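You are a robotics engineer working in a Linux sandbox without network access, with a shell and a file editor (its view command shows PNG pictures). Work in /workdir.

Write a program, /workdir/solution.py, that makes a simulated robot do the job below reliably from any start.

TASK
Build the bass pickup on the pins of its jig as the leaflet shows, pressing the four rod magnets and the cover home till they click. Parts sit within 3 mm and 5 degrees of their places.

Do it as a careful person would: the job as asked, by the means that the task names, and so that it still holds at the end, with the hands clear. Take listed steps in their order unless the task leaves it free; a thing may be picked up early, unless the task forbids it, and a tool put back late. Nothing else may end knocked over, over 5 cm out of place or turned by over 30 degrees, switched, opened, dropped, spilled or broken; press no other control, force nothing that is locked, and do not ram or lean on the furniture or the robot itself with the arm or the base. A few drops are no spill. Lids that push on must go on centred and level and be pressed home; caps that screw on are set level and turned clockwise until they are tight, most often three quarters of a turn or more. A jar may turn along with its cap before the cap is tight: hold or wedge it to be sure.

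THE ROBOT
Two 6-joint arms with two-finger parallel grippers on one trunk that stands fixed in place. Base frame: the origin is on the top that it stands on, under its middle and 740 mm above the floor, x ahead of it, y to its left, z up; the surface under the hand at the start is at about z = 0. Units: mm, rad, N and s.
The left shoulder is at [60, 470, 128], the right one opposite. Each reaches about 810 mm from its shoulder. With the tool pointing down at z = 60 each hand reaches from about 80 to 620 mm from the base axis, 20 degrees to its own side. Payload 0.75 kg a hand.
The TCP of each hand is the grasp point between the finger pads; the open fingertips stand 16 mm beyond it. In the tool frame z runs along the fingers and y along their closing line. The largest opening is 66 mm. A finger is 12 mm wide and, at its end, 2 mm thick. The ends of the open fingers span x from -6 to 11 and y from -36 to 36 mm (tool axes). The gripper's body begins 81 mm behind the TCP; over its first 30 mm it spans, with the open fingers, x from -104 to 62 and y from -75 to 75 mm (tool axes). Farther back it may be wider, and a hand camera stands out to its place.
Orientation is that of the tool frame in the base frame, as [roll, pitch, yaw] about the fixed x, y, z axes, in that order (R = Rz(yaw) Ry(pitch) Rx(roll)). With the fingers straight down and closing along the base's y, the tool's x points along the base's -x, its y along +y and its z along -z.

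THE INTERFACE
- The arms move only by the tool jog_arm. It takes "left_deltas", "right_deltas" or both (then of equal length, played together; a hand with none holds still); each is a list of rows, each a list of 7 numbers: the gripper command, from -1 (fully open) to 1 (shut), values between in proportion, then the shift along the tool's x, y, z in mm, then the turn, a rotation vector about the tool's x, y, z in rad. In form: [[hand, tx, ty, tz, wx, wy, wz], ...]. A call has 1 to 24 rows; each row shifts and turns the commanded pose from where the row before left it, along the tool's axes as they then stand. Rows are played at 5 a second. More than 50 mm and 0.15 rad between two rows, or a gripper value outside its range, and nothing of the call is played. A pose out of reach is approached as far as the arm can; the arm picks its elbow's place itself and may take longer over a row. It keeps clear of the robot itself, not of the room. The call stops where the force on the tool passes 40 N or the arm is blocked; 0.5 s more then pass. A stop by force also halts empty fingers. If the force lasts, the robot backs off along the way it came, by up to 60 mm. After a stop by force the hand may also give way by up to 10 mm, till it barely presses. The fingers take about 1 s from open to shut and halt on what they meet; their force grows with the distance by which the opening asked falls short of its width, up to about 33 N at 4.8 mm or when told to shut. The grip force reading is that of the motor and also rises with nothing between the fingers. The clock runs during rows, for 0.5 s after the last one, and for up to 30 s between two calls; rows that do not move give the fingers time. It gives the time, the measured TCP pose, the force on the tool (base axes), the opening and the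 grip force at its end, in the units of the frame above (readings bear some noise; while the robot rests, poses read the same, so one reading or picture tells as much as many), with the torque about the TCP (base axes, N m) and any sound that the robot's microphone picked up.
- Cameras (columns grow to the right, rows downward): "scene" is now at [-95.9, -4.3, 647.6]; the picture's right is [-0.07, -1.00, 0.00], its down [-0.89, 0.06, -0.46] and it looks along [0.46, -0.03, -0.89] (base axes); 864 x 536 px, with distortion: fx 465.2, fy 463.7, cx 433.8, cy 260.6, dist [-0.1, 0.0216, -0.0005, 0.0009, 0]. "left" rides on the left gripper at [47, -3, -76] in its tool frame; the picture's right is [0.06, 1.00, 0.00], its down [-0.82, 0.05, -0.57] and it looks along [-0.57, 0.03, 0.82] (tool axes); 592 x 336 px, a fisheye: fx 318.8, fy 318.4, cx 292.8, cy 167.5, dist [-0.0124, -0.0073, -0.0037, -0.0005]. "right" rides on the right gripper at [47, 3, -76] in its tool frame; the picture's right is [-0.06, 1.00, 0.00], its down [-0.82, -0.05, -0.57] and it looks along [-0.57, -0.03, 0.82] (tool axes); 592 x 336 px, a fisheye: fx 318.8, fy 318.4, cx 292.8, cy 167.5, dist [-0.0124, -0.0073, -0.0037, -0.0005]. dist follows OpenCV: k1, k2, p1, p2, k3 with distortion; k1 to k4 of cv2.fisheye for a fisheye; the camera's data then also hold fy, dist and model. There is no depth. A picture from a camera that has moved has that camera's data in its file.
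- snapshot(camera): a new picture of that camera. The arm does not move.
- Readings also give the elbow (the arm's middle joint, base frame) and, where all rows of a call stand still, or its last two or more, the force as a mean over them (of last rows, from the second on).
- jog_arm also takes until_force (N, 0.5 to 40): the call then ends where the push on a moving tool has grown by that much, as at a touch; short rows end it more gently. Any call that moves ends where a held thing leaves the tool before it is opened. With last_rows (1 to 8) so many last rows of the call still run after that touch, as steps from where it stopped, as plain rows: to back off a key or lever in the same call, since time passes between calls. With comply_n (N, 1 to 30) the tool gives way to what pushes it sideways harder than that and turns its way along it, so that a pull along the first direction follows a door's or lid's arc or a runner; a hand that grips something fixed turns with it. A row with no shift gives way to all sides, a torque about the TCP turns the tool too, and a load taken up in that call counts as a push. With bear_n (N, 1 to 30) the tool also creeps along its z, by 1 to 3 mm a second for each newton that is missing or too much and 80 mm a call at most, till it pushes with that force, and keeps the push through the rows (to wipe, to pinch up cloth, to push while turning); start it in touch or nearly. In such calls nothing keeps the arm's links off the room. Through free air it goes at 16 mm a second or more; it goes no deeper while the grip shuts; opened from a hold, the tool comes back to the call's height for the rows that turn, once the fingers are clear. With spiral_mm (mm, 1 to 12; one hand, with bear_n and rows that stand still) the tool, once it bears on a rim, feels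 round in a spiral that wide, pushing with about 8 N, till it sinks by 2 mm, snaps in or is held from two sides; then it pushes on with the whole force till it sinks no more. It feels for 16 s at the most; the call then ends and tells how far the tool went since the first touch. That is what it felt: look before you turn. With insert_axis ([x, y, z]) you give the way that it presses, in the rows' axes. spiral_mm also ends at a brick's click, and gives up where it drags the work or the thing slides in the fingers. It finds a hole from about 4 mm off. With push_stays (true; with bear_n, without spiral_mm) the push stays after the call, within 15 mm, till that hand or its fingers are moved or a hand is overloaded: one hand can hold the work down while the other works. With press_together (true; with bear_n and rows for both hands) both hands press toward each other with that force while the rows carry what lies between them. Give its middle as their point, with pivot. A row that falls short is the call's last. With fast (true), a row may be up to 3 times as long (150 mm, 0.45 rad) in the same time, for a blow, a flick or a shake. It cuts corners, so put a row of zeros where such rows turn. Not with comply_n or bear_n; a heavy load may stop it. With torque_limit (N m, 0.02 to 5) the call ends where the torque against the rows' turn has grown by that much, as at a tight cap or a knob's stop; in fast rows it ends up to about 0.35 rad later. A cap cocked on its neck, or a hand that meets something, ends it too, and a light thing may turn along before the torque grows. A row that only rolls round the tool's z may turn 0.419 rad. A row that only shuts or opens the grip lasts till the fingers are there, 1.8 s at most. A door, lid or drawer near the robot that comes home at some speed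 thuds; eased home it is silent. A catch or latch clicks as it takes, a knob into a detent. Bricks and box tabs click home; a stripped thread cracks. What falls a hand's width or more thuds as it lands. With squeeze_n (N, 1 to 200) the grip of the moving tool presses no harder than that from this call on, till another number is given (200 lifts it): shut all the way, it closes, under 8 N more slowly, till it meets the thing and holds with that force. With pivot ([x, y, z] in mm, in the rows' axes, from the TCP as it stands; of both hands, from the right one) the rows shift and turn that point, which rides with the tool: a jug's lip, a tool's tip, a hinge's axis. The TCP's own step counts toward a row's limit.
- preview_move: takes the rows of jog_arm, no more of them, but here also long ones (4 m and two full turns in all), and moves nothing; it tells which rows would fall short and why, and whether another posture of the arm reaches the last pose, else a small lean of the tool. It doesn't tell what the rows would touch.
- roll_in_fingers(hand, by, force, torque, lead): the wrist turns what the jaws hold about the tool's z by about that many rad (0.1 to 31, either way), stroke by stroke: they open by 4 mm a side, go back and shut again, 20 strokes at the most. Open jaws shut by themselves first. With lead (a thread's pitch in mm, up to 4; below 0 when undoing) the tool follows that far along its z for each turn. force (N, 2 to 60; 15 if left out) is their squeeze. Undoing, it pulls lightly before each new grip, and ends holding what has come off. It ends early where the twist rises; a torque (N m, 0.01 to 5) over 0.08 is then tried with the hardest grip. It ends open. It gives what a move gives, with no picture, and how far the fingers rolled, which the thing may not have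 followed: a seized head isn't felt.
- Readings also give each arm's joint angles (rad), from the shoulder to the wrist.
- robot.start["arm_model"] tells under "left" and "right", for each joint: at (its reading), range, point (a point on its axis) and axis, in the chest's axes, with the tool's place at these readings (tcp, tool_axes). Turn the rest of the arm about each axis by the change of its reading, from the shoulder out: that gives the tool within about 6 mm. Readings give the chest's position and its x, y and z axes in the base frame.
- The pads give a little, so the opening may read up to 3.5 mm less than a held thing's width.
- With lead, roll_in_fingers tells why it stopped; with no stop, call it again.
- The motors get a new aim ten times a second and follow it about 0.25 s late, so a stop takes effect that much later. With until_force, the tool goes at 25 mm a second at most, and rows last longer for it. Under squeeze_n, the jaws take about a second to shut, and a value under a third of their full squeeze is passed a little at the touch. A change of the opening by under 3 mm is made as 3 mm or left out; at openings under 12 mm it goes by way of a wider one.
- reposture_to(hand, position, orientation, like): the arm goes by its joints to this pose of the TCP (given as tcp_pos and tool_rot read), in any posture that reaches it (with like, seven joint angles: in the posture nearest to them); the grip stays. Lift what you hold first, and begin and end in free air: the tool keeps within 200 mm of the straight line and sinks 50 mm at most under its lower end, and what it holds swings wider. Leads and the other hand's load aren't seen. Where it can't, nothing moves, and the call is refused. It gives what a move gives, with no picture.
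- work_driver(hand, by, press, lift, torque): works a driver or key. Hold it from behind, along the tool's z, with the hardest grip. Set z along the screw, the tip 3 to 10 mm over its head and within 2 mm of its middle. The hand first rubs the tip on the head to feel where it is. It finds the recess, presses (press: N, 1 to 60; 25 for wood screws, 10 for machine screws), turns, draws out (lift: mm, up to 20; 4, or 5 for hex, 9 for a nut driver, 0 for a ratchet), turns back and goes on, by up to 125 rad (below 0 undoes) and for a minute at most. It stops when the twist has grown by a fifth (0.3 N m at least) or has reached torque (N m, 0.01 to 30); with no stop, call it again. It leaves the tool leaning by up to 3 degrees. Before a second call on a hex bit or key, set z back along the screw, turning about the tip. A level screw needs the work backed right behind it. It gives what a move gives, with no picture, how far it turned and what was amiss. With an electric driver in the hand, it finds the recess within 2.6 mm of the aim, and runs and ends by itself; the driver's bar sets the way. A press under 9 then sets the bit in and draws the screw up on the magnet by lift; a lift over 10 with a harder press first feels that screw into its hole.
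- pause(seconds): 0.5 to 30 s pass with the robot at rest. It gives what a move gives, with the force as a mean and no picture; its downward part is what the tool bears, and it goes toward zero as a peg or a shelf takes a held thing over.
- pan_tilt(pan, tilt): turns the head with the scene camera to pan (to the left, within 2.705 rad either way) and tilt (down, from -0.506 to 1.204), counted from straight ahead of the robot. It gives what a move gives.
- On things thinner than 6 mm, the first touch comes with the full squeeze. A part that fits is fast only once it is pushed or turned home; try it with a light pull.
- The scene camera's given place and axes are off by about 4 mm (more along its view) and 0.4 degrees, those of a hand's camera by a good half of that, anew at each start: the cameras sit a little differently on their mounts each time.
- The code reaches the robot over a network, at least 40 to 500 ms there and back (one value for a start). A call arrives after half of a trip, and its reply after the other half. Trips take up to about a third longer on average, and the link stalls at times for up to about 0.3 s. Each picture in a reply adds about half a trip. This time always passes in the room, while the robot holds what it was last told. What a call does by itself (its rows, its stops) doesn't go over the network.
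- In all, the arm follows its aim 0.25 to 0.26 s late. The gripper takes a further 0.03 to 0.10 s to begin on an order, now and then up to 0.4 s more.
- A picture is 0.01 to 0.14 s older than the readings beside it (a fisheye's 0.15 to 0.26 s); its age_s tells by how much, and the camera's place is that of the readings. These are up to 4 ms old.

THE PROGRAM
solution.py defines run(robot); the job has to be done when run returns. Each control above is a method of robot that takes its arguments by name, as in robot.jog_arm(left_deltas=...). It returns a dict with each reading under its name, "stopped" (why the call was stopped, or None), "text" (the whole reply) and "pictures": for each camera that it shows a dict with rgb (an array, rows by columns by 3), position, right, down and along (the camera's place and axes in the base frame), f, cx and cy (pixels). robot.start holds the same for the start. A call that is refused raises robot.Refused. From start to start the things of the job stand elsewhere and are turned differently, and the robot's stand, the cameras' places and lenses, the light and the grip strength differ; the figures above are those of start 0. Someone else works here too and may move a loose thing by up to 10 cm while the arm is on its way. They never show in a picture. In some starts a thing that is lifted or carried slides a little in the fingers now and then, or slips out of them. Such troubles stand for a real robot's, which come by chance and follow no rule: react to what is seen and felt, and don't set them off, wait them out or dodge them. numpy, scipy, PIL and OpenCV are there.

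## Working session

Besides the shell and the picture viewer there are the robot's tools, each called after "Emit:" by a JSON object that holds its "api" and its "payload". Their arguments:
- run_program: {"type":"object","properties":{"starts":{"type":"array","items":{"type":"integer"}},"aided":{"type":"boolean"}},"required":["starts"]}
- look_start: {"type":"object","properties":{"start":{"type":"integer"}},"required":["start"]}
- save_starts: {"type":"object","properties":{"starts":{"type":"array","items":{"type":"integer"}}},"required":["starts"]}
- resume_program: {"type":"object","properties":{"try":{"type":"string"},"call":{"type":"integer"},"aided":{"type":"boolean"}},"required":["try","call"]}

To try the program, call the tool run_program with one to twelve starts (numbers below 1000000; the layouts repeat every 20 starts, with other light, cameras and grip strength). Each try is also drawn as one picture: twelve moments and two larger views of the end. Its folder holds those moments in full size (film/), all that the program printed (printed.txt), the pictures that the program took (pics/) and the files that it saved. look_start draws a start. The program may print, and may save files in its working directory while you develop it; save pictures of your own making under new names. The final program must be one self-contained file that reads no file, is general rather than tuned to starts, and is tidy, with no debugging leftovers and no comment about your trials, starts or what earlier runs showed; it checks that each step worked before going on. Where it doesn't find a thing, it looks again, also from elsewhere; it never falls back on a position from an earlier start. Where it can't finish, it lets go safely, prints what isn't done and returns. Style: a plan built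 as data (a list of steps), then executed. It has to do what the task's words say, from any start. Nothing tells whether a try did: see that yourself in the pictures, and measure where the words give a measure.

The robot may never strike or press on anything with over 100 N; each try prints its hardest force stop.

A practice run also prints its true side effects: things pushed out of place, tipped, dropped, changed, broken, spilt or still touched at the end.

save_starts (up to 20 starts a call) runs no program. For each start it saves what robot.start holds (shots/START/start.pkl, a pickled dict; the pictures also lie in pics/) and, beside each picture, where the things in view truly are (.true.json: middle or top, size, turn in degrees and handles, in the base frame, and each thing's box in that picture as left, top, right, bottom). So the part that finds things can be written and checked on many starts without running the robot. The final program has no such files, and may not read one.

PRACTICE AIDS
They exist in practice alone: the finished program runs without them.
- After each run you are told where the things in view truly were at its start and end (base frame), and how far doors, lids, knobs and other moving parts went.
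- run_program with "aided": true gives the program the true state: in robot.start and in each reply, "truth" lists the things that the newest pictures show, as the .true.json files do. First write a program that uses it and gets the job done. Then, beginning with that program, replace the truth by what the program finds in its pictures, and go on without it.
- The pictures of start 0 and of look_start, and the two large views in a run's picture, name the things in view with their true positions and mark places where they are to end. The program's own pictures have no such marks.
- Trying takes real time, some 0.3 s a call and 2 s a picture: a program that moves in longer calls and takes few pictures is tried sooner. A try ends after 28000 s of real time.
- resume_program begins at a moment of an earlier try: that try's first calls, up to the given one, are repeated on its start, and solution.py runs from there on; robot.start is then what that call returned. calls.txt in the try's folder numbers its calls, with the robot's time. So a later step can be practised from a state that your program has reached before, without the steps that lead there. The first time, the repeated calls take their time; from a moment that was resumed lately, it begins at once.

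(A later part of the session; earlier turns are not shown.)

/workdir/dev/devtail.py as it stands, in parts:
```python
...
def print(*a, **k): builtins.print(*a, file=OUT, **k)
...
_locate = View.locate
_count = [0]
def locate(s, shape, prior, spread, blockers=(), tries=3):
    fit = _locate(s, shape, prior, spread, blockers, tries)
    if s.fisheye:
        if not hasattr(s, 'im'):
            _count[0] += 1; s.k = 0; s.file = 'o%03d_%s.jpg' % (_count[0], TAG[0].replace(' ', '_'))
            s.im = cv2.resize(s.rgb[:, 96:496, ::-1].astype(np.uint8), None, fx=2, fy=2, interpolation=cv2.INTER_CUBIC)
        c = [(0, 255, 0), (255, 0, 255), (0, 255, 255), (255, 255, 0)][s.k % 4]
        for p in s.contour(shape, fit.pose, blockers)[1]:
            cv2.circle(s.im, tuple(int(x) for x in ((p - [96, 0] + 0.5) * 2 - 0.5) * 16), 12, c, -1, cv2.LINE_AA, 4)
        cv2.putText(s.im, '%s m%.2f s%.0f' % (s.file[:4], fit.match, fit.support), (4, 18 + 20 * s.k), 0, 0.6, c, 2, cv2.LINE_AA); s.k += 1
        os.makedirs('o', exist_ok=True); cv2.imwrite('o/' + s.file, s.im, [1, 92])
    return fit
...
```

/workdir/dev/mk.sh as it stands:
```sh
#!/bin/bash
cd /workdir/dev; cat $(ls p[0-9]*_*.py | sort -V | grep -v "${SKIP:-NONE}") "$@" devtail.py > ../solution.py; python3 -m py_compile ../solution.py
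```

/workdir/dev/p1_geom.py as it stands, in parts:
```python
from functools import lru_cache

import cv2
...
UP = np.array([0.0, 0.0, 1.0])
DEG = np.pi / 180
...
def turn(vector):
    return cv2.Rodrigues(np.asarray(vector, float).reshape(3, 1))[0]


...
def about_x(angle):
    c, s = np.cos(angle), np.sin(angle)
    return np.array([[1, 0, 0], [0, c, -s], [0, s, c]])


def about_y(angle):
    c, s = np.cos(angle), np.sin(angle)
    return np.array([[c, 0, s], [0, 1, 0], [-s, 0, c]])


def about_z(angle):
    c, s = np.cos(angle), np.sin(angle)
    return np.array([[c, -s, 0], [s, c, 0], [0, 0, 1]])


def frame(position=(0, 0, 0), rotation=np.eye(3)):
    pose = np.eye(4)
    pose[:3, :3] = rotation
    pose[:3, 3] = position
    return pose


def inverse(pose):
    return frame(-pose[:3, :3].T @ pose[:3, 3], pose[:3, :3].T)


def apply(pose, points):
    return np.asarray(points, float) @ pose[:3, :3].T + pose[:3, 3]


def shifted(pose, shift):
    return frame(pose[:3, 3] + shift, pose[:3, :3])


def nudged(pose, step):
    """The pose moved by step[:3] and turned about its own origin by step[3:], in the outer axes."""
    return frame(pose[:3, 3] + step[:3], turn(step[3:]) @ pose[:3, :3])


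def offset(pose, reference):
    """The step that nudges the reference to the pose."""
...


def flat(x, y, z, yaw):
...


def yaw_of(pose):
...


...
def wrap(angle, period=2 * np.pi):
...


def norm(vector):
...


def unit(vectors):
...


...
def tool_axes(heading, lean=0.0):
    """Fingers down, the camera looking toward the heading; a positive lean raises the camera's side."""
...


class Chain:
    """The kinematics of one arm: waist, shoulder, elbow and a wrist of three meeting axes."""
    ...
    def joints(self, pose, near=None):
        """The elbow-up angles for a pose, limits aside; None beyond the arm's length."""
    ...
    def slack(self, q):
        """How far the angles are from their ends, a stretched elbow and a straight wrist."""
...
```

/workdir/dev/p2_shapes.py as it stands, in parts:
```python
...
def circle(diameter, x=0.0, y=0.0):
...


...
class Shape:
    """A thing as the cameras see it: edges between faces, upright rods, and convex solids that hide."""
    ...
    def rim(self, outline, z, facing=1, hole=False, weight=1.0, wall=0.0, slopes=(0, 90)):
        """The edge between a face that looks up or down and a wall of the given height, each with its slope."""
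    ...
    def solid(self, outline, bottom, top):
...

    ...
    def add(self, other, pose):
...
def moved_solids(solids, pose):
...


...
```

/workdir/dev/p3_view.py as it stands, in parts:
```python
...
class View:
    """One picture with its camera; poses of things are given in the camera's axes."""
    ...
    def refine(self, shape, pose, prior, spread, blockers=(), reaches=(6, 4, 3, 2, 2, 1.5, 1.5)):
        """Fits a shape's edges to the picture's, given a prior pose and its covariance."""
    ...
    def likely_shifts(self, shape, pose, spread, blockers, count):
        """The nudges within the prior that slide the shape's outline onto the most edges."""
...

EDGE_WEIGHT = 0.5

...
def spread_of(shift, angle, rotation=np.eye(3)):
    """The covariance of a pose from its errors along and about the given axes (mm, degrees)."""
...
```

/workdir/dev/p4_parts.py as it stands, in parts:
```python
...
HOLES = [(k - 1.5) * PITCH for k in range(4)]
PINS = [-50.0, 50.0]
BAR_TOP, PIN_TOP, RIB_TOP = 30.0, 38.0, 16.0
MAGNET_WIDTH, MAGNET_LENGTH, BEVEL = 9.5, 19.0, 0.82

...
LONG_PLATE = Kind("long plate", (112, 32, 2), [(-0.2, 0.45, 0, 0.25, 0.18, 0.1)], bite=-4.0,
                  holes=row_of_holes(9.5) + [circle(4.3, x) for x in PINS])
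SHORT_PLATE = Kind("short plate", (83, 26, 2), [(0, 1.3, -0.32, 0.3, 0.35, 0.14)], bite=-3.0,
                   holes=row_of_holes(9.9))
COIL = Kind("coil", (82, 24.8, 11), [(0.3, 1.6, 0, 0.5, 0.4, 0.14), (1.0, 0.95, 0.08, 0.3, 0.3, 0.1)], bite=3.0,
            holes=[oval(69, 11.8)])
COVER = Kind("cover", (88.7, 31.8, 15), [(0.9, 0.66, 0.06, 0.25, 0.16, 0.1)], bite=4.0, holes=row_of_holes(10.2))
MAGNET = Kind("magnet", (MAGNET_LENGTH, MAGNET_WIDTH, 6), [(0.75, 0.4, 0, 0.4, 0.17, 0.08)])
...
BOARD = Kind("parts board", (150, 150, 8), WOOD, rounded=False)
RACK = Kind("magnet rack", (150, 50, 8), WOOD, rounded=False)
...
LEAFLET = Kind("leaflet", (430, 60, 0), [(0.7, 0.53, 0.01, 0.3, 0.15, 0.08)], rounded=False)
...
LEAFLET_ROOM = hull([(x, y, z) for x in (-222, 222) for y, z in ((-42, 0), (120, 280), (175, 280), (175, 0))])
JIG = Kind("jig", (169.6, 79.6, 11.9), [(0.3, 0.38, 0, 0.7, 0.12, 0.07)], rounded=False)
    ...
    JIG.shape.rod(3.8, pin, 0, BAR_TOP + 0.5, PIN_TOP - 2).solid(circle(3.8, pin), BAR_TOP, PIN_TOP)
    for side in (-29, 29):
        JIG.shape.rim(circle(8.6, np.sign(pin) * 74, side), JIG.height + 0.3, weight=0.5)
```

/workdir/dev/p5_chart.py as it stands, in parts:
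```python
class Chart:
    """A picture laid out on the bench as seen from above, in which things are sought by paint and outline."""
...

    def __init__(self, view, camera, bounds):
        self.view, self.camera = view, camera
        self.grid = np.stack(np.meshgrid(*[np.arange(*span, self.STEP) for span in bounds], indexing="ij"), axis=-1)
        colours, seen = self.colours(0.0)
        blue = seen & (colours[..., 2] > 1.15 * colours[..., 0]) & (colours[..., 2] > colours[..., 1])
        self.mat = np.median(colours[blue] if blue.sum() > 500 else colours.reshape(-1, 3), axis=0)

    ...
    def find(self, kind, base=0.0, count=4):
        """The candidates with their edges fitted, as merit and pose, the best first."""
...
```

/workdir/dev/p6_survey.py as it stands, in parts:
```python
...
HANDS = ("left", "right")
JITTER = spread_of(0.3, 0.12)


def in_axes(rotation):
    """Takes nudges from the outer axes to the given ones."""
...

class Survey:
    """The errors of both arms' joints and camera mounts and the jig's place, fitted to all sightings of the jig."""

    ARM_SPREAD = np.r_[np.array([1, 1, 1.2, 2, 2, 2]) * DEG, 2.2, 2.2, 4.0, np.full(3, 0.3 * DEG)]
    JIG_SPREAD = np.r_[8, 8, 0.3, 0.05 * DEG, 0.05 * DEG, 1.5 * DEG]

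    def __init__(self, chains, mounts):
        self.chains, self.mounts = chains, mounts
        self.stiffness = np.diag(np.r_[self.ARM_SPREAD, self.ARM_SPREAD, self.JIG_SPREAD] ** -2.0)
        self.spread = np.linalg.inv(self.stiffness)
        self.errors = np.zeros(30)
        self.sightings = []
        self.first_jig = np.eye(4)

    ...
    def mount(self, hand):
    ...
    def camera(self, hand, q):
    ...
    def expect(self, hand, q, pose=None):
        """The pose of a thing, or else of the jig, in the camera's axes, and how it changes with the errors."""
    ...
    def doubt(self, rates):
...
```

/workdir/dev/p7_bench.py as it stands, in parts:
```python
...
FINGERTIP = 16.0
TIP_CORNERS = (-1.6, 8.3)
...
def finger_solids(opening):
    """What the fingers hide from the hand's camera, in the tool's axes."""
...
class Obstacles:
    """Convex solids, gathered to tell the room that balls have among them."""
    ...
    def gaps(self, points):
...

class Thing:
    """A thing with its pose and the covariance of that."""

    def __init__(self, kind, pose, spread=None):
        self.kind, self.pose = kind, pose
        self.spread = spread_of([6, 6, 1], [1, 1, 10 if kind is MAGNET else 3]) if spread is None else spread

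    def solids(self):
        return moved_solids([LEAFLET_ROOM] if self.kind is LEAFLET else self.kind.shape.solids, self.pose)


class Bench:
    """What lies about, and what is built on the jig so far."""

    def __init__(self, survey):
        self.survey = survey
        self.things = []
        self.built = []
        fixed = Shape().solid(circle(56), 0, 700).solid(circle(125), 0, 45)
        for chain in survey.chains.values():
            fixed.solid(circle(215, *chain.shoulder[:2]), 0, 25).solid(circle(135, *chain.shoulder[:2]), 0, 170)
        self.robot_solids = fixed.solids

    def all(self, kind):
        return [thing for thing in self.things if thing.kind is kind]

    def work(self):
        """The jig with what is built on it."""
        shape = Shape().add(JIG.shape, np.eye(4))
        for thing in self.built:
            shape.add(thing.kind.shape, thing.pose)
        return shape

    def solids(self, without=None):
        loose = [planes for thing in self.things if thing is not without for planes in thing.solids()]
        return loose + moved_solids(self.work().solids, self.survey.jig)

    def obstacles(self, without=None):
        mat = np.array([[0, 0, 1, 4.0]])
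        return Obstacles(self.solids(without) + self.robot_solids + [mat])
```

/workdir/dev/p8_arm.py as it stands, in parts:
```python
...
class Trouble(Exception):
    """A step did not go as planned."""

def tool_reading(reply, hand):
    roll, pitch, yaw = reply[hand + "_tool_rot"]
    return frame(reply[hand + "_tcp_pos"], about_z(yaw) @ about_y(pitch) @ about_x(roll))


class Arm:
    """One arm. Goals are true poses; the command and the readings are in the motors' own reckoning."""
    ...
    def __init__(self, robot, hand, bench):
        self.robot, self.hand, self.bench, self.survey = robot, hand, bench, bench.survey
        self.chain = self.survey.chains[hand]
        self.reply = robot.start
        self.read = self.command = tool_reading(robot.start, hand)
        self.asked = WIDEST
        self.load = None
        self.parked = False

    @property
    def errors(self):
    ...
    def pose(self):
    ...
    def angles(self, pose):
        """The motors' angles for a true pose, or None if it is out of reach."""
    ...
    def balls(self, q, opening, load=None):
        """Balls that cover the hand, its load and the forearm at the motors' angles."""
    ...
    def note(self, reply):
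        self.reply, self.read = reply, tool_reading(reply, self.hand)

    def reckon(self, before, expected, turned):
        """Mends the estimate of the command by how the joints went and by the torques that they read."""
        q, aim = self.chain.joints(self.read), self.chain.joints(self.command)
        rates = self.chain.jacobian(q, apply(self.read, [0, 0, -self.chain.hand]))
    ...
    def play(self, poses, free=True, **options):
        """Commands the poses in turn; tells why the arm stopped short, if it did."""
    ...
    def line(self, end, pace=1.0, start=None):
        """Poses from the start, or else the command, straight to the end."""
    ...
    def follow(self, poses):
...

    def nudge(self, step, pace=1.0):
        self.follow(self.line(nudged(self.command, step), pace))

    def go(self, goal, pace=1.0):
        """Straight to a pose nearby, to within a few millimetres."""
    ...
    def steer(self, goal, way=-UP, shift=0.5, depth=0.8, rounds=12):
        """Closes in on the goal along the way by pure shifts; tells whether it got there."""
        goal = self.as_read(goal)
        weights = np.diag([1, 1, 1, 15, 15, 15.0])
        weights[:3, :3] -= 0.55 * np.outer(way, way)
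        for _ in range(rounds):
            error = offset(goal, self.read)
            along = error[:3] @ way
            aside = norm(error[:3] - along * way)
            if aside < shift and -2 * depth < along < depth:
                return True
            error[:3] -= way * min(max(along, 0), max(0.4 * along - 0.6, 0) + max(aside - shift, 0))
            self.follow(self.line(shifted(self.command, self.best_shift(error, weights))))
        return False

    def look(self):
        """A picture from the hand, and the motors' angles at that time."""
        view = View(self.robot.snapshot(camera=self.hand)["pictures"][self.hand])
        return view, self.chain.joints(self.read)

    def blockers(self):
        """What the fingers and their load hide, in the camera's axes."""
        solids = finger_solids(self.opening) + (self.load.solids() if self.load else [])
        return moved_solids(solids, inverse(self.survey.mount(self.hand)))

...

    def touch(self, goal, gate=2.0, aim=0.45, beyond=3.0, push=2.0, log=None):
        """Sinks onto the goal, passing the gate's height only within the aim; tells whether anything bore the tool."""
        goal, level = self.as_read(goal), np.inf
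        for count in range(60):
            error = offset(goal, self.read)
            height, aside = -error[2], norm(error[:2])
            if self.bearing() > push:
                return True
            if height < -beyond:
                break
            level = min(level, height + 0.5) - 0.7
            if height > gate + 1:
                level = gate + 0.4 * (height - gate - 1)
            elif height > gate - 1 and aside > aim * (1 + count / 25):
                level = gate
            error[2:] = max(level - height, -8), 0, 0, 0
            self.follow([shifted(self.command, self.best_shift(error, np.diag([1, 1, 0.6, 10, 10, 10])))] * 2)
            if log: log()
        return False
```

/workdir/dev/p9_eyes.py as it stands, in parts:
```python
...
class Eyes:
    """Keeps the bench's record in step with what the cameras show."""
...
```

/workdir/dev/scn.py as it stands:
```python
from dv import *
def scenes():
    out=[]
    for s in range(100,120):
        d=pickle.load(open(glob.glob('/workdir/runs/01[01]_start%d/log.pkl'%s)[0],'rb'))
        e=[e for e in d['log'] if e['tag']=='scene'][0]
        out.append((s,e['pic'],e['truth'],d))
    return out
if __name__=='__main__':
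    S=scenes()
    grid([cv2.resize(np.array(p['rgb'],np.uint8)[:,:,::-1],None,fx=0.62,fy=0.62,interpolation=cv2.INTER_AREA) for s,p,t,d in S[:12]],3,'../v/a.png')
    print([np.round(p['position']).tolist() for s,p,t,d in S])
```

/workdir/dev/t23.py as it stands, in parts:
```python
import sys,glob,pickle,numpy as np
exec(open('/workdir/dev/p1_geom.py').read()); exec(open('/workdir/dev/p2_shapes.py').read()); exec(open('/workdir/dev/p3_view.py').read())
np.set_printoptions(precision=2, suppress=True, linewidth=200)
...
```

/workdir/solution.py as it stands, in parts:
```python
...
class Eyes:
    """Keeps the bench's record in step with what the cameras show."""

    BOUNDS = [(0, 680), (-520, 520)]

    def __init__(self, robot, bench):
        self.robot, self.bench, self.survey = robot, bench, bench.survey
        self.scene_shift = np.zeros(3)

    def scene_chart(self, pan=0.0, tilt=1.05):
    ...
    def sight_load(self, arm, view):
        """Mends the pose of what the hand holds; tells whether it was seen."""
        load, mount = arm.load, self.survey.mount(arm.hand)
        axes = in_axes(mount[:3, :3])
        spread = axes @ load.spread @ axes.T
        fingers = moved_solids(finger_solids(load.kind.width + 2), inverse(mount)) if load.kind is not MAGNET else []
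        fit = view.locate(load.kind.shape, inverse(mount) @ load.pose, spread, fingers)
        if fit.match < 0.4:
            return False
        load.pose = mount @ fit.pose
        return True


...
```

View /workdir/v/a.png

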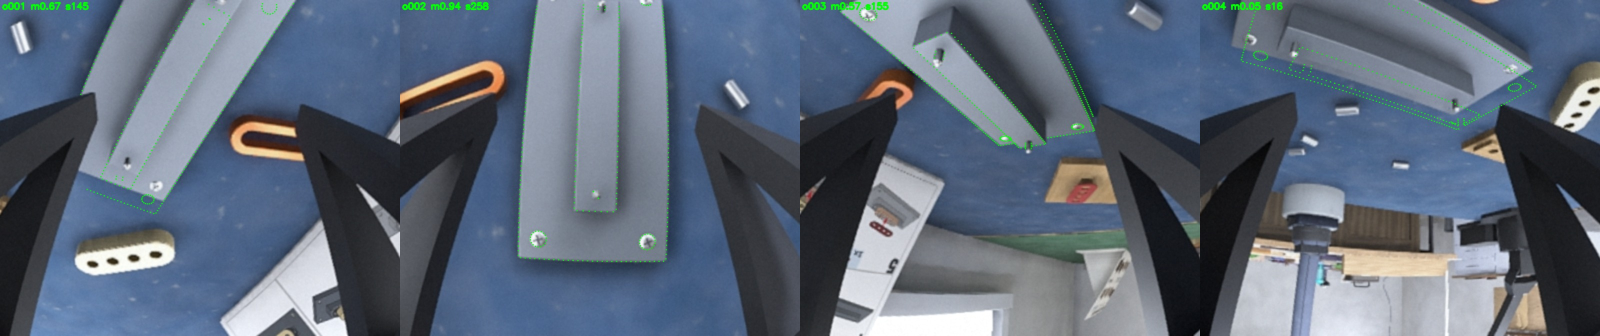

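```bash
cd /workdir/dev; cat > lib.py <<'EOF'
import sys,glob,pickle,time,re,os
for f in sorted(glob.glob('/workdir/dev/p[0-9]*_*.py'),key=lambda f:int(re.findall(r'p(\d+)_',f)[0])): exec(compile(open(f).read(),f,'exec'))
np.set_printoptions(precision=2, suppress=True, linewidth=200)
def dg(step): return step * [1, 1, 1, 1 / DEG, 1 / DEG, 1 / DEG]
def load(run): return pickle.load(open(sorted(glob.glob('/workdir/runs/'+run))[-1]+'/log.pkl','rb'))
def new_survey(st):
    chains = {h: Chain(st['arm_model'][h], np.array(st['chest position'])) for h in HANDS}
    mounts = {h: frame((47, y, -75.7), (inverse(tool_reading(st, h)) @ View(st['pictures'][h]).pose)[:3, :3]) for h, y in zip(HANDS, (-2.83, 2.83))}
    return Survey(chains, mounts)
def snaps(D):
    last=D['start']
    for e in D['log']:
        if e['name']=='snapshot': yield e,e['kw']['camera'],last
        elif 'left_tcp_pos' in e['r']: last=e['r']
EOF
cat > t24.py <<'EOF'
from lib import *
out=[]
for f in sorted(glob.glob('/workdir/runs/01[01]*'))+sorted(glob.glob('/workdir/runs/027*')):
    D=load(f.split('/')[-1]);S=list(snaps(D))
    sc=[e for e,h,l in S if h=='scene'][0];v=View(sc['pics']['scene'])
    jig=Chart(v,v.pose,Eyes.BOUNDS).find(JIG)[0][1];jig=flat(*jig[:2,3],0,yaw_of(jig))
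    cal=[(h,e['pics'][h],l) for e,h,l in S if h!='scene' and e['tag']=='cal']
    print(f[-12:],len(cal),jig[:2,3],end='; ')
    out.append((f[-12:],D['start'],jig,cal))
pickle.dump(out,open('cal.pkl','wb'))
EOF
python3 t24.py
```

```text
Traceback (most recent call last):
  File "/workdir/dev/t24.py", line 4, in <module>
    D=load(f.split('/')[-1]);S=list(snaps(D))
                               ~~~~^^^^^^^^^^
  File "/workdir/dev/lib.py", line 13, in snaps
    if e['name']=='snapshot': yield e,e['kw']['camera'],last
       ~^^^^^^^^
KeyError: 'name'
```

```bash
cd /workdir/dev; python3 - <<'EOF'
s=open('p3_view.py').read()
a=s.index('    def locate('); b=s.index('EDGE_WEIGHT = 0.5')
s=s[:a]+'''    def locate(self, shape, prior, spread, blockers=(), tries=3, rounds=1):
        """The best fit of a shape that is expected near the prior pose."""
        stiffness = np.linalg.inv(spread)

        def merit(fit):
            drift = offset(fit.pose, prior)
            return np.sqrt(fit.support * fit.match) * np.exp(-0.008 * drift @ stiffness @ drift)
        best, start = self.refine(shape, prior, prior, spread, blockers), prior
        for _ in range(rounds):
            starts = [nudged(start, step) for step in self.likely_shifts(shape, start, spread, blockers, tries)]
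            best = max([best] + [self.refine(shape, pose, prior, spread, blockers) for pose in starts], key=merit)
            wider = self.refine(shape, best.pose, prior, spread, blockers, (12, 8, 5, 3, 2, 1.5, 1.5))
            best = max(best, wider, key=merit)
            start = best.pose
        return best


'''+s[b:]
open('p3_view.py','w').write(s)
s=open('devtail.py').read()
s=s.replace("def locate(s, shape, prior, spread, blockers=(), tries=3):\n    fit = _locate(s, shape, prior, spread, blockers, tries)","def locate(s, shape, prior, spread, blockers=(), *a, **k):\n    fit = _locate(s, shape, prior, spread, blockers, *a, **k)")
open('devtail.py','w').write(s)
EOF
cat > t24.py <<'EOF'
from lib import *
out=[];seen=set()
for f in sorted(glob.glob('/workdir/runs/0[12]*'))[::-1]:
    if int(f.split('/')[-1][:3])<12: continue
    D=load(f.split('/')[-1])
    if not D['log'] or 'name' not in D['log'][0]: continue
    S=list(snaps(D));sc=[e for e,h,l in S if h=='scene']
    cal=[(h,e['pics'][h],l) for e,h,l in S if h!='scene' and e['tag']=='cal']
    key=(f.split('start')[1],round(sum(l['left_tcp_pos'][0] for h,p,l in cal)/20))
    if not sc or not cal or key in seen: continue
    seen.add(key);v=View(sc[0]['pics']['scene'])
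    jig=Chart(v,v.pose,Eyes.BOUNDS).find(JIG)[0][1];jig=flat(*jig[:2,3],0,yaw_of(jig))
    print(f[-12:],len(cal),jig[:2,3],end='; ')
    out.append((f[-12:],D['start'],jig,cal))
pickle.dump(out,open('cal.pkl','wb'))
EOF
python3 t24.py
cat > t25.py <<'EOF'
from lib import *
for name,st,jig,cal in pickle.load(open('cal.pkl','rb')):
  for tries,rounds in ((3,1),(4,3)):
    row=[];t0=time.time()
    for h,p,l in cal:
        S=new_survey(st);S.first_jig=jig;q=S.chains[h].joints(tool_reading(l,h))
        prior,rates=S.expect(h,q)
        fit=View(p).locate(JIG.shape,prior,S.doubt(rates),moved_solids(finger_solids(66),inverse(S.mount(h))),tries,rounds)
        row.append(fit.match)
    print(name,tries,rounds,np.array(row),'%.1f'%((time.time()-t0)/len(cal)))
EOF
python3 t25.py
```

```text
027_start118 8 [322.4  -20.21]; 027_start110 8 [265.22  35.59]; 027_start102 8 [378.91  86.72]; 026_start102 8 [378.91  87.09]; 025_start118 8 [322.49 -20.09]; 015_start118 4 [322.42 -20.14]; 014_start118 3 [322.4  -20.23]; 027_start118 3 1 [0.93 0.95 0.76 0.92 0.93 0.53 0.93 0.91] 0.1
027_start118 4 3 [0.93 0.95 0.76 0.92 0.93 0.53 0.93 0.91] 0.4
027_start110 3 1 [0.91 0.96 0.81 0.84 0.94 0.74 0.95 0.81] 0.1
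027_start110 4 3 [0.91 0.96 0.81 0.84 0.94 0.74 0.95 0.81] 0.4
027_start102 3 1 [0.67 0.93 0.79 0.77 0.86 0.92 0.87 0.9 ] 0.1
027_start102 4 3 [0.87 0.93 0.79 0.77 0.86 0.92 0.87 0.9 ] 0.4
026_start102 3 1 [0.87 0.78 0.91 0.76 0.85 0.93 0.78 0.91] 0.1
026_start102 4 3 [0.87 0.78 0.91 0.77 0.85 0.93 0.78 0.91] 0.4
025_start118 3 1 [0.92 0.95 0.76 0.92 0.93 0.53 0.94 0.92] 0.1
025_start118 4 3 [0.92 0.95 0.76 0.92 0.93 0.53 0.94 0.92] 0.4
015_start118 3 1 [0.94 0.94 0.75 0.92] 0.1
015_start118 4 3 [0.94 0.94 0.75 0.92] 0.4
014_start118 3 1 [0.92 0.92 0.76] 0.1
014_start118 4 3 [0.92 0.92 0.76] 0.4
```

```bash
cd /workdir/dev; mkdir -p old; cp p*.py e_*.py devtail.py old/; python3 - <<'EOF'
import re
def sub(f,a,b):
    s=open(f).read(); assert a in s,(f,a); open(f,'w').write(s.replace(a,b))
sub('p1_geom.py',"from functools import lru_cache\n","from collections import namedtuple\nfrom functools import lru_cache\nfrom itertools import product\n")
# survey takes the start
sub('p6_survey.py','''    def __init__(self, chains, mounts):
        self.chains, self.mounts = chains, mounts
''','''    def __init__(self, start):
        self.chains, self.mounts = {}, {}
        for hand in HANDS:
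            self.chains[hand] = Chain(start["arm_model"][hand], np.array(start["chest position"]))
            mount = inverse(tool_reading(start, hand)) @ View(start["pictures"][hand]).pose
            self.mounts[hand] = frame(CAMERA_PLACES[hand], mount[:3, :3])
''')
sub('p6_survey.py','JITTER = spread_of(0.3, 0.12)\n','''CAMERA_PLACES = {"left": (47, -3, -76), "right": (47, 3, -76)}
JITTER = spread_of(0.3, 0.12)


def tool_reading(reply, hand):
    roll, pitch, yaw = reply[hand + "_tool_rot"]
    return frame(reply[hand + "_tcp_pos"], about_z(yaw) @ about_y(pitch) @ about_x(roll))
''')
sub('p6_survey.py','self.first_jig = np.eye(4)','self.first_jig = flat(300, 0, 0, np.pi / 2)')
sub('p6_survey.py','np.r_[8, 8, 0.3,','np.r_[6, 6, 0.3,')
sub('p8_arm.py','''def tool_reading(reply, hand):
    roll, pitch, yaw = reply[hand + "_tool_rot"]
    return frame(reply[hand + "_tcp_pos"], about_z(yaw) @ about_y(pitch) @ about_x(roll))


''','')
s=open('p7_bench.py').read(); a=s.index('class Thing:')
s=s[:a]+'''class Thing:
    """A thing with its pose, the covariance of that, and the height of the floor beside it."""

    def __init__(self, kind, pose, spread=None, floor=0.0):
        self.kind, self.shape, self.pose, self.floor = kind, kind.shape, pose, floor
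        self.spread = spread_of([7, 7, 1.5], [1, 1, 10 if kind is MAGNET else 3]) if spread is None else spread

    @property
    def place(self):
        return self.pose[:3, 3]

    def solids(self):
        return moved_solids([LEAFLET_ROOM] if self.kind is LEAFLET else self.shape.solids, self.pose)


class Bench:
    """What lies about, and what is built on the jig so far."""

    def __init__(self, survey):
        self.survey = survey
        self.things = []
        self.built = []
        fixed = Shape().solid(circle(56), 0, 700).solid(circle(125), 0, 45)
        for chain in survey.chains.values():
            fixed.solid(circle(215, *chain.shoulder[:2]), 0, 25).solid(circle(135, *chain.shoulder[:2]), 0, 170)
        self.robot_solids = fixed.solids

    def all(self, kind):
        return [thing for thing in self.things if thing.kind is kind]

    def work(self):
        """The jig with what is built on it, as one thing."""
        work = Thing(JIG, self.survey.jig, spread_of(1.2, 0.25))
        work.shape = Shape().add(JIG.shape, np.eye(4))
        for thing in self.built:
            work.shape.add(thing.shape, thing.pose)
        return work

    def loose_solids(self, without=None):
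        return [planes for thing in self.things if thing is not without for planes in thing.solids()]

    def solids(self, without=None):
        return self.loose_solids(without) + self.work().solids()

    def obstacles(self, without=None):
        mat = np.array([[0, 0, 1, 4.0]])
        return Obstacles(self.solids(without) + self.robot_solids + [mat])
'''
open('p7_bench.py','w').write(s)

sub('p8_arm.py','''        self.load = None
        self.parked = False
''','''        self.load = None
        self.parked = False
        self.sounds = ""
''')
sub('p8_arm.py','''        self.reply, self.read = reply, tool_reading(reply, self.hand)
''','''        self.reply, self.read = reply, tool_reading(reply, self.hand)
        self.sounds += str(reply.get("heard") or "")
        if self.load and self.opening < self.load.kind.width - 5:
            self.load = None
''')
sub('p8_arm.py','''    def touch(self, goal, gate=2.0, aim=0.45, beyond=3.0, push=2.0, log=None):''','''    def touch(self, goal, gate=2.0, aim=0.45, beyond=3.0, push=2.0):''')
sub('p8_arm.py','''            if log: log()
        return False
''','''        return False

    def feel_in(self, width, push):
        """Bears down and feels round in a spiral till the load sinks in, then pushes it as far as it goes."""
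        self.play([self.command] * 2, False, spiral_mm=width, bear_n=push, insert_axis=(-self.pose[2, :3]).tolist())
        self.command = self.read

    def relax(self):
        """Takes the command back to where the tool is, so that it presses on nothing."""
        self.play([self.read] * 2)
''')
sub('p8_arm.py','''        view = View(self.robot.snapshot(camera=self.hand)["pictures"][self.hand])
        return view, self.chain.joints(self.read)
''','''        view = View(self.robot.snapshot(camera=self.hand)["pictures"][self.hand])
        view.angles = self.chain.joints(self.read)
        view.pose = self.survey.camera(self.hand, view.angles)
        return view
''')
sub('p8_arm.py','"""A picture from the hand, and the motors\' angles at that time."""','"""A picture from the hand, with the motors\' angles and the camera\'s true pose."""')
sub('p8_arm.py','''    def nudge(self, step, pace=1.0):
        self.follow(self.line(nudged(self.command, step), pace))

''','')
sub('p5_chart.py','''    def __init__(self, view, camera, bounds):
        self.view, self.camera = view, camera
''','''    def __init__(self, view, bounds):
        self.view, self.camera = view, view.pose
''')
EOF
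cat > p9_eyes.py <<'EOF'


# ---------------------------------------------------------------- looking

class Eyes:
    """Keeps the bench's record in step with what the cameras show."""

    BOUNDS = [(0, 680), (-520, 520)]
    HEAD_TURNS = [(0.0, 1.05), (-0.5, 1.0), (0.5, 1.0)]

    def __init__(self, robot, bench):
        self.robot, self.bench, self.survey = robot, bench, bench.survey
        self.head = None
        self.misses = []

    def scene_chart(self, head):
        """A chart of the scene camera's picture, brought in line with the survey."""
        if head != self.head:
            self.robot.pan_tilt(pan=head[0], tilt=head[1])
            self.head = head
        self.robot.pause(seconds=0.5)
        view = View(self.robot.snapshot(camera="scene")["pictures"]["scene"])
        view.pose = shifted(view.pose, (self.survey.jig - self.survey.first_jig)[:3, 3] * [1, 1, 0])
        return Chart(view, self.BOUNDS)

    def find_jig(self):
        for head in self.HEAD_TURNS:
            for merit, pose in self.scene_chart(head).find(JIG)[:1]:
                if merit > 0.3:
                    self.survey.first_jig = flat(*pose[:2, 3], 0, yaw_of(pose) % np.pi)
                    return
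        raise Trouble("the jig is not to be seen")

    def levels(self, kind):
        """The heights that a thing may lie at, each with the floor beside it, the usual one first."""
        others = [(height, height) for height in (0, BOARD.height, JIG.height, BAR_TOP + 1)]
        return [(RIB_TOP, BOARD.height)] + others if kind in (LONG_PLATE, SHORT_PLATE) else others

    def seek(self, chart, kind, count):
        """Adds to the record the things of a kind that the chart shows, till it has so many."""
        found = []
        for rank, (base, floor) in enumerate(self.levels(kind) if kind in PARTS else [(0, 0)]):
            if len(self.bench.all(kind)) + sum(merit > 0.6 for merit, _ in found) >= count:
                break
            for merit, pose in chart.find(kind, base, count + 4):
                thing = Thing(kind, pose, floor=floor)
                merit -= 0.1 * bool(rank) + 0.1 * sum(norm((pose[:3, 3] - miss)[:2]) < 12 for miss in self.misses)
                if kind not in PARTS or self.is_plausible(thing):
                    found.append((merit, thing))
        for merit, thing in sorted(found, key=lambda entry: -entry[0]):
            same = self.bench.all(kind)
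            if merit > 0.35 and len(same) < count and all(norm(thing.place - other.place) > 13 for other in same):
                self.bench.things.append(thing)

    def is_plausible(self, thing):
        """Whether something carries the thing, and nothing else takes its place."""
        under, inside = self.bench.obstacles().gaps(
            [(*thing.place[:2], thing.floor - 2), thing.place + [0, 0, 4 * (thing.kind is not MAGNET)]])
        screws = apply(self.survey.jig, [(x, y, JIG.height) for x, y in SCREWS])
        return (thing.floor == 0 or under < 1) and inside > 0 and np.linalg.norm(screws - thing.place, axis=1).min() > 11

    def look_over(self, wanted, needed=None):
        """Finds the wanted numbers of things afresh, and turns the head too if the needed kind is lacking."""
        before, self.bench.things = self.bench.things, []
        for head in self.HEAD_TURNS:
            chart = self.scene_chart(head)
            for kind, count in wanted.items():
                self.seek(chart, kind, count)
            if needed is None or self.bench.all(needed):
                break
        self.bench.things += [thing for thing in before if thing.kind not in PARTS and not self.bench.all(thing.kind)]

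    def sight_jig(self, arm, least):
        """Adds a sighting of the jig to the survey, if its match is good enough."""
        view = arm.look()
        prior, rates = self.survey.expect(arm.hand, view.angles)
        spread = self.survey.doubt(rates)
        fit = view.locate(self.bench.work().shape, prior, spread, arm.blockers(), 4, 3)
        if fit.match > least:
            self.survey.add(arm.hand, view.angles, fit, prior, spread)
        return fit.match > least

    def sight(self, arm, thing, view, others=()):
        """Mends a thing's pose by a picture from the hand; tells whether the thing is there."""
        axes = in_axes(view.pose[:3, :3])
        spread = axes @ (thing.spread + JITTER) @ axes.T
        blockers = arm.blockers() + moved_solids(others, inverse(view.pose))
        fit = view.locate(thing.shape, inverse(view.pose) @ thing.pose, spread, blockers, 3, 2)
        if fit.match < 0.45:
            return False
        thing.pose = view.pose @ fit.pose
        thing.spread = axes.T @ np.linalg.inv(np.linalg.inv(spread) + fit.information) @ axes
        return True

    def sight_load(self, arm, view):
        """Mends the pose of what the hand holds; tells whether it was seen."""
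        load, mount = arm.load, self.survey.mount(arm.hand)
        axes = in_axes(mount[:3, :3])
        fingers = moved_solids(finger_solids(load.kind.width + 2), inverse(mount)) if load.kind is not MAGNET else []
        for slide, swing in ((2, 3), (6, 12)):
            spread = axes @ spread_of([slide, 1.5, slide], [0.5, swing, 0.5]) @ axes.T
            fit = view.locate(load.shape, inverse(mount) @ load.pose, spread, fingers, 3, 2)
            if fit.match > 0.55:
                break
        if fit.match < 0.4:
            return False
        load.pose = mount @ fit.pose
        return True
EOF
cat > p10_grasp.py <<'EOF'


# ---------------------------------------------------------------- grasps

HOVER = 45.0


def heading_of(thing):
    axis = thing.pose[:3, 2 if thing.kind is MAGNET else 0]
    return np.arctan2(axis[1], axis[0])


class Grasp(namedtuple("Grasp", "arm heading lean along opening")):
    """A way to take a thing across its width: the tool's heading and lean, and how far from the middle."""

    def tool(self, thing):
        heading = self.heading + wrap(heading_of(thing) - self.heading, np.pi)
        rotation = tool_axes(heading, self.lean)
        corners = np.array([[x, 0, FINGERTIP] for x in TIP_CORNERS]) @ rotation.T
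        share = 0.5 + 0.5 * np.clip(self.lean / (25 * DEG), -1, 1)
        tip = share * corners[0] + (1 - share) * corners[1]
        place = thing.place + self.along * about_z(heading)[:, 0] - tip
        place[2] = thing.place[2] - thing.kind.lying[2, 3] + bite_of(thing) - corners[:, 2].min()
        return frame(place, rotation)


def bite_of(thing):
    """How far over the thing's foot the fingertips are to be."""
    on_ribs = thing.place[2] - thing.kind.lying[2, 3] > thing.floor + 5
    return thing.kind.bite if on_ribs else max(thing.kind.bite, 0.0)


def backed_off(tool, distance):
    return shifted(tool, distance * unit(0.4 * UP - tool[:3, 2]))


def squared(kind, hold):
    """A thing's pose in the tool's axes once the jaws have centred it and turned it in line."""
    axis = hold[:3, 2 if kind is MAGNET else 0]
    return frame(hold[:3, 3] * [1, 0, 1], turn(np.cross(axis, unit(axis * [1, 0, 1]))) @ hold[:3, :3])


def upright_hold(kind, hold):
    """A held thing's pose in the tool's axes, turned so that its top is up and its x toward the heading."""
    if kind is MAGNET:
        top = hold[:3, 2] * np.sign(hold[:3, 2] @ [1, 0, -1])
        ahead = unit(np.cross([0, 1, 0], top))
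    else:
        top, ahead = hold[:3, 2], hold[:3, 0] * -np.sign(hold[0, 0])
    return frame(hold[:3, 3], np.array([ahead, np.cross(top, ahead), top]).T)


def strain(arm, poses, opening, obstacles):
    """What it costs the arm to take the poses; infinite where it cannot."""
    cost = 0.0
    for pose in poses:
        q = arm.angles(pose)
        from_trunk = norm(apply(pose, [0, 0, -arm.chain.hand])[:2])
        if q is None or arm.chain.slack(q) < 0.08 or from_trunk < 160:
            return np.inf
        room = obstacles.room(arm.balls(q, opening))
        if room < 0:
            return np.inf
        cramp = max(0, 1 - room / 2) + max(0, 190 - from_trunk) / 40 + max(0, q[2] - 2.4)
        cost = max(cost, 0.08 / arm.chain.slack(q) + abs(q[3]) / 4 + cramp)
    return cost


Move = namedtuple("Move", "cost thing grasp goal")


class Planner:
    """Chooses who takes which thing, how, and whether it first has to be laid down somewhere handier."""

    FLAT_LEANS = (0, 10, -10, 20, -20, 30, -30, 40, -40)
    MAGNET_LEANS = (-40, -45, -35, -50)

    def __init__(self, arms, bench):
        self.arms, self.bench = arms, bench

    def grasps(self, thing, to_seat):
        """The grasps that suit a thing where it lies, each with its cost."""
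        to_stand = to_seat and thing.kind is MAGNET
        leans = self.MAGNET_LEANS if to_stand else self.FLAT_LEANS
        obstacles = self.bench.obstacles(thing)
        for arm, flip, lean in product(self.arms, (0, np.pi), leans):
            for gap in (14, 7):
                grasp = Grasp(arm, heading_of(thing) + flip, lean * DEG, -4.0 * to_stand, thing.kind.width + gap)
                tool = grasp.tool(thing)
                cost = strain(arm, [tool, backed_off(tool, HOVER)], grasp.opening, obstacles)
                if cost < np.inf:
                    yield cost + abs(lean - leans[0]) * DEG + (14 - gap) / 20, grasp
                    break

    def seating(self, thing, grasp, seat):
        """The cheapest turn of the seat for a grasp, as cost and pose on the jig."""
        hold = upright_hold(thing.kind, inverse(grasp.tool(thing)) @ thing.pose)
        obstacles = self.bench.obstacles(thing)
        options = []
        for yaw in np.arange(0, 360, 15 if thing.kind is MAGNET else 180) * DEG:
            goal = seat @ flat(0, 0, 0, yaw)
            tool = self.bench.survey.jig @ goal @ inverse(hold)
            poses = [shifted(tool, UP), shifted(tool, HOVER * UP)]
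            cost = strain(grasp.arm, poses, thing.kind.width + 1, obstacles)
            options.append((cost + 0.4 * abs(np.sin(yaw)), goal))
        return min(options, key=lambda option: option[0])

    def direct_moves(self, things, seat, seatings):
        """The ways to bring one of the things straight to the seat, the cheapest first."""
        moves = []
        for thing in things:
            for cost, grasp in self.grasps(thing, True):
                key = grasp.arm, grasp.lean
                if key not in seatings:
                    seatings[key] = self.seating(thing, grasp, seat)
                moves.append(Move(cost + seatings[key][0], thing, grasp, seatings[key][1]))
        return sorted((move for move in moves if move.cost < np.inf), key=lambda move: move.cost)

    def free_spots(self, thing):
        """Places on the mat with room for the thing and the hand, the roomiest first."""
        grid = np.array(list(product(range(200, 441, 30), range(-300, 301, 30), [6.0])))
        room = Obstacles(self.bench.solids(thing) + self.bench.robot_solids).gaps(grid) - thing.kind.length / 2
        merit = np.minimum(room, 50) - 0.1 * np.linalg.norm(grid - self.bench.survey.jig[:3, 3], axis=1)
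        return [grid[i, :2] for i in np.argsort(-merit) if room[i] > 12]

    def layings(self, thing):
        """The thing as it might lie at free spots, for each heading of the hand."""
        return [Thing(thing.kind, flat(*spot, 0, heading) @ thing.kind.lying)
                for spot in self.free_spots(thing)[:24:2] for heading in np.arange(0, 360, 30) * DEG]

    def staging_moves(self, things, seat):
        """The ways to lay one of the things down where it can be taken to the seat, the cheapest first."""
        moves, seatings = [], {}
        for thing in things:
            grasps = sorted(self.grasps(thing, False), key=lambda entry: entry[0])[:6]
            obstacles = self.bench.obstacles(thing)
            for laid in self.layings(thing) if grasps else []:
                onward = self.direct_moves([laid], seat, seatings)
                for cost, grasp in grasps if onward else []:
                    tool = grasp._replace(heading=heading_of(laid)).tool(laid)
                    cost += strain(grasp.arm, [tool, backed_off(tool, HOVER)], grasp.opening, obstacles)
                    moves.append(Move(cost + 2 * onward[0].cost, thing, grasp, laid))
        return sorted((move for move in moves if move.cost < np.inf), key=lambda move: move.cost)
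EOF
python3 - <<'EOF'
def sub(f,a,b):
    s=open(f).read(); assert a in s,(f,a); open(f,'w').write(s.replace(a,b))
f='/workdir/dev/p4_parts.py'
sub(f,'''    for side in (-29, 29):
        JIG.shape.rim(circle(8.6, np.sign(pin) * 74, side), JIG.height + 0.3, weight=0.5)
''','''for screw in SCREWS:
    JIG.shape.rim(circle(8.6, *screw), JIG.height + 0.3, weight=0.5)

PARTS = (LONG_PLATE, SHORT_PLATE, COIL, COVER, MAGNET)
''')
sub(f,'PINS = [-50.0, 50.0]\n','PINS = [-50.0, 50.0]\nSCREWS = list(product((-74, 74), (-29, 29)))\n')
sub(f,'bite=-3.0,','bite=-2.5,')
f='/workdir/dev/lib.py'
s=open(f).read();a=s.index('def new_survey');b=s.index('def snaps');open(f,'w').write(s[:a]+s[b:])
EOF
ls /workdir/shots/0 /workdir/shots/0/pics; cat t_find.py | head -30
```

```text
/workdir/shots/0:
pics
start.pkl

/workdir/shots/0/pics:
000_left.json
000_left.png
000_left.true.json
000_right.json
000_right.png
000_right.true.json
000_scene.json
000_scene.png
000_scene.true.json
from t4 import *
NM={'long bobbin plate':(LONG_PLATE,16),'short bobbin plate':(SHORT_PLATE,16),'copper coil':(COIL,0),'oval pickup cover':(COVER,0),'ribbed parts board':(BOARD,0),'magnet rack':(RACK,0)}
for s,p,tr,d in scenes():
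    t0=time.time();v=View(p);ch=Chart(v,v.pose,[(0,680),(-520,520)]);T={t['name']:t for t in tr}
    o='%d'%s
    for n,(k,b) in NM.items():
        c=ch.find(k,b);t=T[n];e=[norm(P[:2,3]-t['centre'][:2]) for sc,P in c]
        far=[sc for (sc,P),x in zip(c,e) if x>40]
        o+='|%s %.0f/%.0f %2.0f %+2.0f'%(n[:2],100*c[0][0],100*far[0] if far else 0,e[0],wrap(yaw_of(c[0][1])/DEG-t['yaw'],90 if k is BOARD else 180))
    c=ch.find(JIG);o+='|J %.0f/%.0f'%(100*c[0][0],100*max([0]+[sc for sc,P in c if norm(P[:2,3]-c[0][1][:2,3])>90]))+' %.0f %.0f %.0f'%(*c[0][1][:2,3],yaw_of(c[0][1])/DEG)
    c=ch.find(LEAFLET);t=leaf(s);W=flat(*t['centre'][:2],0,t['yaw']*DEG);o+='|L %.0f %.0f %.0f'%(100*c[0][0],*apply(inverse(W),c[0][1][:3,3])[:2])
    print(o,'%.1fs'%(time.time()-t0))
```

```bash
cd /workdir/dev; sed -n '/def scenes/,/^def /p' t4.py | head -12; cat > t26.py <<'EOF'
from lib import *
def scenes():
    for f in sorted(glob.glob('/workdir/runs/01[01]_*'),key=lambda f:int(f.split('start')[1])):
        D=pickle.load(open(f+'/log.pkl','rb')); yield int(f.split('start')[1]),D
s,D=next(scenes()); print(type(D), D.keys() if isinstance(D,dict) else len(D)); L=D['log'] if isinstance(D,dict) else D; print([list(e)[:8] for e in L][:5])
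EOF
python3 t26.py
```

```text
<class 'dict'> dict_keys(['start', 'log'])
[['h', 'tag', 'cmd', 'r'], ['h', 'tag', 'cmd', 'r'], ['h', 'tag', 'pic', 'cam', 'cmd', 'truth', 'r'], ['h', 'tag', 'pic', 'cam', 'cmd', 'truth', 'r'], ['h', 'tag', 'pic', 'cam', 'cmd', 'truth', 'r']]
```

```bash
cd /workdir/dev; cat > t26.py <<'EOF'
from lib import *
def scenes():
    for f in sorted(glob.glob('/workdir/runs/01[01]_*'),key=lambda f:int(f.split('start')[1])):
        D=pickle.load(open(f+'/log.pkl','rb')); e=[e for e in D['log'] if 'pic' in e][0]
        yield int(f.split('start')[1]),D['start'],e['pic'],e['truth']
class Fake:
    def __init__(s,start,pic): s.start=start;s.pic=pic
    def pan_tilt(s,**k): pass
    def pause(s,**k): pass
    def snapshot(s,camera): return {'pictures':{'scene':s.pic}}
NM={LONG_PLATE:'long bobbin plate',SHORT_PLATE:'short bobbin plate',COIL:'copper coil',COVER:'oval pickup cover',BOARD:'ribbed parts board',RACK:'magnet rack',MAGNET:'rod magnet'}
def world(st,pic):
    R=Fake(st,pic);S=Survey(st);B=Bench(S);E=Eyes(R,B);E.find_jig()
    E.look_over({LEAFLET:1,BOARD:1,RACK:1,LONG_PLATE:1,SHORT_PLATE:1,COIL:1,COVER:1,MAGNET:4})
    return S,B,E,Planner([Arm(R,h,B) for h in HANDS],B)
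if __name__=='__main__':
  for s,st,pic,tr in scenes():
    if len(sys.argv)>1 and str(s) not in sys.argv[1:]: continue
    t0=time.time();S,B,E,P=world(st,pic);o='%d'%s
    for t in B.things:
        if t.kind in NM:
            e=min(norm(t.place[:2]-x['centre'][:2]) for x in tr if x['name']==NM[t.kind])
            if e>16: o+=' !%s %.0f'%(t.kind.name,e)
    if len(B.things)<11: o+=' !only %d'%len(B.things)
    t1=time.time()
    for kind,x,z in [(LONG_PLATE,0,30)]+[(MAGNET,x,39.5) for x in HOLES[::-1]]+[(COIL,0,32),(SHORT_PLATE,0,43),(COVER,0,32)]:
        seat=flat(x,0,z,0);m=P.direct_moves(B.all(kind),seat,{});tag=''
        if not m: m=P.staging_moves(B.all(kind),seat);tag='*'
        if m:
            m=m[0];o+=' |%s%s%+.0f %.1f'%(tag,m.grasp.arm.hand[0],m.grasp.lean/DEG,m.cost)+(' y%.0f'%(yaw_of(m.goal)/DEG) if kind is MAGNET and not tag else '');B.things.remove(m.thing)
        else: o+=' |NONE %s'%[t.place[:2].round() for t in B.all(kind)]
        B.built.append(Thing(kind,seat))
    print(o,'%.0fs %.0fs'%(t1-t0,time.time()-t1))
EOF
python3 t26.py
```

```text
Traceback (most recent call last):
  File "/workdir/dev/t26.py", line 19, in <module>
    t0=time.time();S,B,E,P=world(st,pic);o='%d'%s
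                           ~~~~~^^^^^^^^
  File "/workdir/dev/t26.py", line 13, in world
    R=Fake(st,pic);S=Survey(st);B=Bench(S);E=Eyes(R,B);E.find_jig()
                     ~~~~~~^^^^
  File "/workdir/dev/p6_survey.py", line 30, in __init__
    mount = inverse(tool_reading(start, hand)) @ View(start["pictures"][hand]).pose
                                                      ~~~~~^^^^^^^^^^^^
KeyError: 'pictures'
```

```bash
cd /workdir/dev; sed -i "s|yield int(f.split('start')\[1\]),D\['start'\],e\['pic'\],e\['truth'\]|s=int(f.split('start')[1]); yield s,pickle.load(open('/workdir/shots/%d/start.pkl'%(s%20),'rb')),e['pic'],e['truth']|" t26.py; timeout 550 python3 t26.py
```

```text
100 |l+20 0.8 |r-35 1.3 y-120 |r-35 1.3 y-120 |*r+0 1.8 |*r+0 2.1 |l+20 0.8 |NONE [array([401., 182.])] |NONE [array([179.,   6.])] 3s 9s
101 |l+10 0.5 |r-40 0.9 y-150 |r-40 1.0 y-150 |r-35 1.2 y-150 |*r+0 2.1 |r-20 1.0 |NONE [array([345., 187.])] |NONE [array([100., -78.])] 4s 5s
102 |l+0 0.3 |r-40 0.9 y180 |r-40 1.1 y180 |l-40 1.2 y135 |r-35 1.3 y105 |l+0 0.4 |NONE [array([386., 321.])] |NONE [array([416., -70.])] 4s 5s
103 |l+10 0.6 |r-35 1.0 y-165 |r-40 1.1 y-165 |*r+0 2.1 |*r+0 2.2 |r+0 0.2 |NONE [array([257., 220.])] |NONE [array([ 129., -167.])] 3s 7s
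104 |l+0 0.3 |r-40 0.9 y-165 |l-40 1.2 y135 |*r-10 2.1 |*l+20 3.5 |r+0 0.3 |NONE [array([356., 283.])] |NONE [array([406.,  69.])] 3s 8s
105 |l+0 0.3 |r-40 1.0 y-150 |r-35 1.0 y-150 |r-40 1.1 y-150 |*r+0 2.2 |r+0 0.3 |NONE [array([229., 226.])] |NONE [array([ 351., -267.])] 4s 6s
106 |l+0 0.3 |r-40 0.9 y-150 |r-40 1.0 y-150 |r-40 1.0 y-150 |r-45 1.1 y-150 |r+0 0.2 |NONE [array([193., 182.])] |NONE [array([ 309., -130.])] 4s 4s
107 |l+0 0.3 |r-40 0.9 y-165 |r-40 1.0 y-165 |r-35 1.5 y-150 |*r+0 2.2 |l+20 1.0 |NONE [array([323., 228.])] |NONE [array([ 309., -210.])] 4s 5s
108 |l+0 0.3 |r-40 0.9 y-165 |r-40 0.9 y-165 |r-35 1.2 y-150 |l-40 1.4 y105 |r+0 0.3 |NONE [array([239., 196.])] |NONE [array([ 335., -186.])] 4s 5s
109 |l+20 0.8 |r-40 0.8 y-165 |*r+0 1.8 |*r+0 1.9 |*r+10 2.2 |r+0 0.3 |NONE [array([350., 133.])] |NONE [array([ 436., -232.])] 4s 14s
110 |l+0 0.3 |r-40 0.9 y-165 |r-40 1.0 y-150 |r-40 1.3 y-150 |*r+0 2.3 |l+10 0.7 |NONE [array([223., 306.])] |NONE [array([ 282., -121.])] 4s 6s
111 !parts board 17 !short plate 16 !magnet 16 !magnet 18 |l+0 0.3 |r-40 0.8 y-165 |r-40 0.9 y-165 |r-35 1.0 y-165 |l-40 1.3 y105 |r+0 0.5 |NONE [array([328., 244.])] |NONE [array([ 174., -290.])] 3s 5s
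112 |l+0 0.4 |r-40 1.0 y-150 |r-45 1.5 y-150 |*r-10 2.3 |NONE [array([ 272., -166.])] |r-20 0.8 |NONE [array([201., 290.])] |NONE [array([325., -81.])] 4s 5s
113 |l+20 0.7 |r-40 0.8 y-165 |r-35 1.0 y-165 |r-35 1.0 y-165 |r-40 1.1 y180 |r+0 0.2 |NONE [array([306., 199.])] |NONE [array([ 494., -439.])] 3s 5s
114 |l+0 0.3 |r-40 0.9 y-165 |r-40 1.0 y-165 |r-35 1.0 y-165 |*r+0 2.3 |r+0 0.3 |NONE [array([271., 218.])] |NONE [array([ 444., -221.])] 4s 6s
115 |l+0 0.3 |r-40 0.9 y-165 |r-40 0.9 y-165 |r-40 1.0 y-165 |r-35 2.3 y120 |l+0 0.3 |NONE [array([209., 201.])] |NONE [array([ 356., -403.])] 3s 4s
116 |l+0 0.3 |r-40 0.8 y-165 |l-35 2.0 y120 |*r+0 1.9 |*r+0 2.2 |r-10 0.6 |NONE [array([368., 173.])] |NONE [array([ 446., -334.])] 3s 8s
117 |l+0 0.3 |r-40 0.9 y180 |r-40 0.9 y-165 |r-35 1.1 y-165 |NONE [array([ 258., -170.])] |l+30 1.2 |NONE [array([285., 156.])] |NONE [array([ 255., -336.])] 5s 5s
118 |l+0 0.3 |r-35 1.0 y-165 |r-35 1.0 y-165 |r-35 1.2 y-165 |r-40 1.3 y180 |r+0 0.3 |NONE [array([311., 194.])] |NONE [array([ 257., -358.])] 4s 5s
119 |l+10 0.7 |r-40 0.8 y-165 |r-40 1.2 y-165 |r-45 1.7 y-165 |*r+0 1.9 |r+0 0.2 |NONE [array([228., 119.])] |NONE [array([ 397., -151.])] 4s 6s
```

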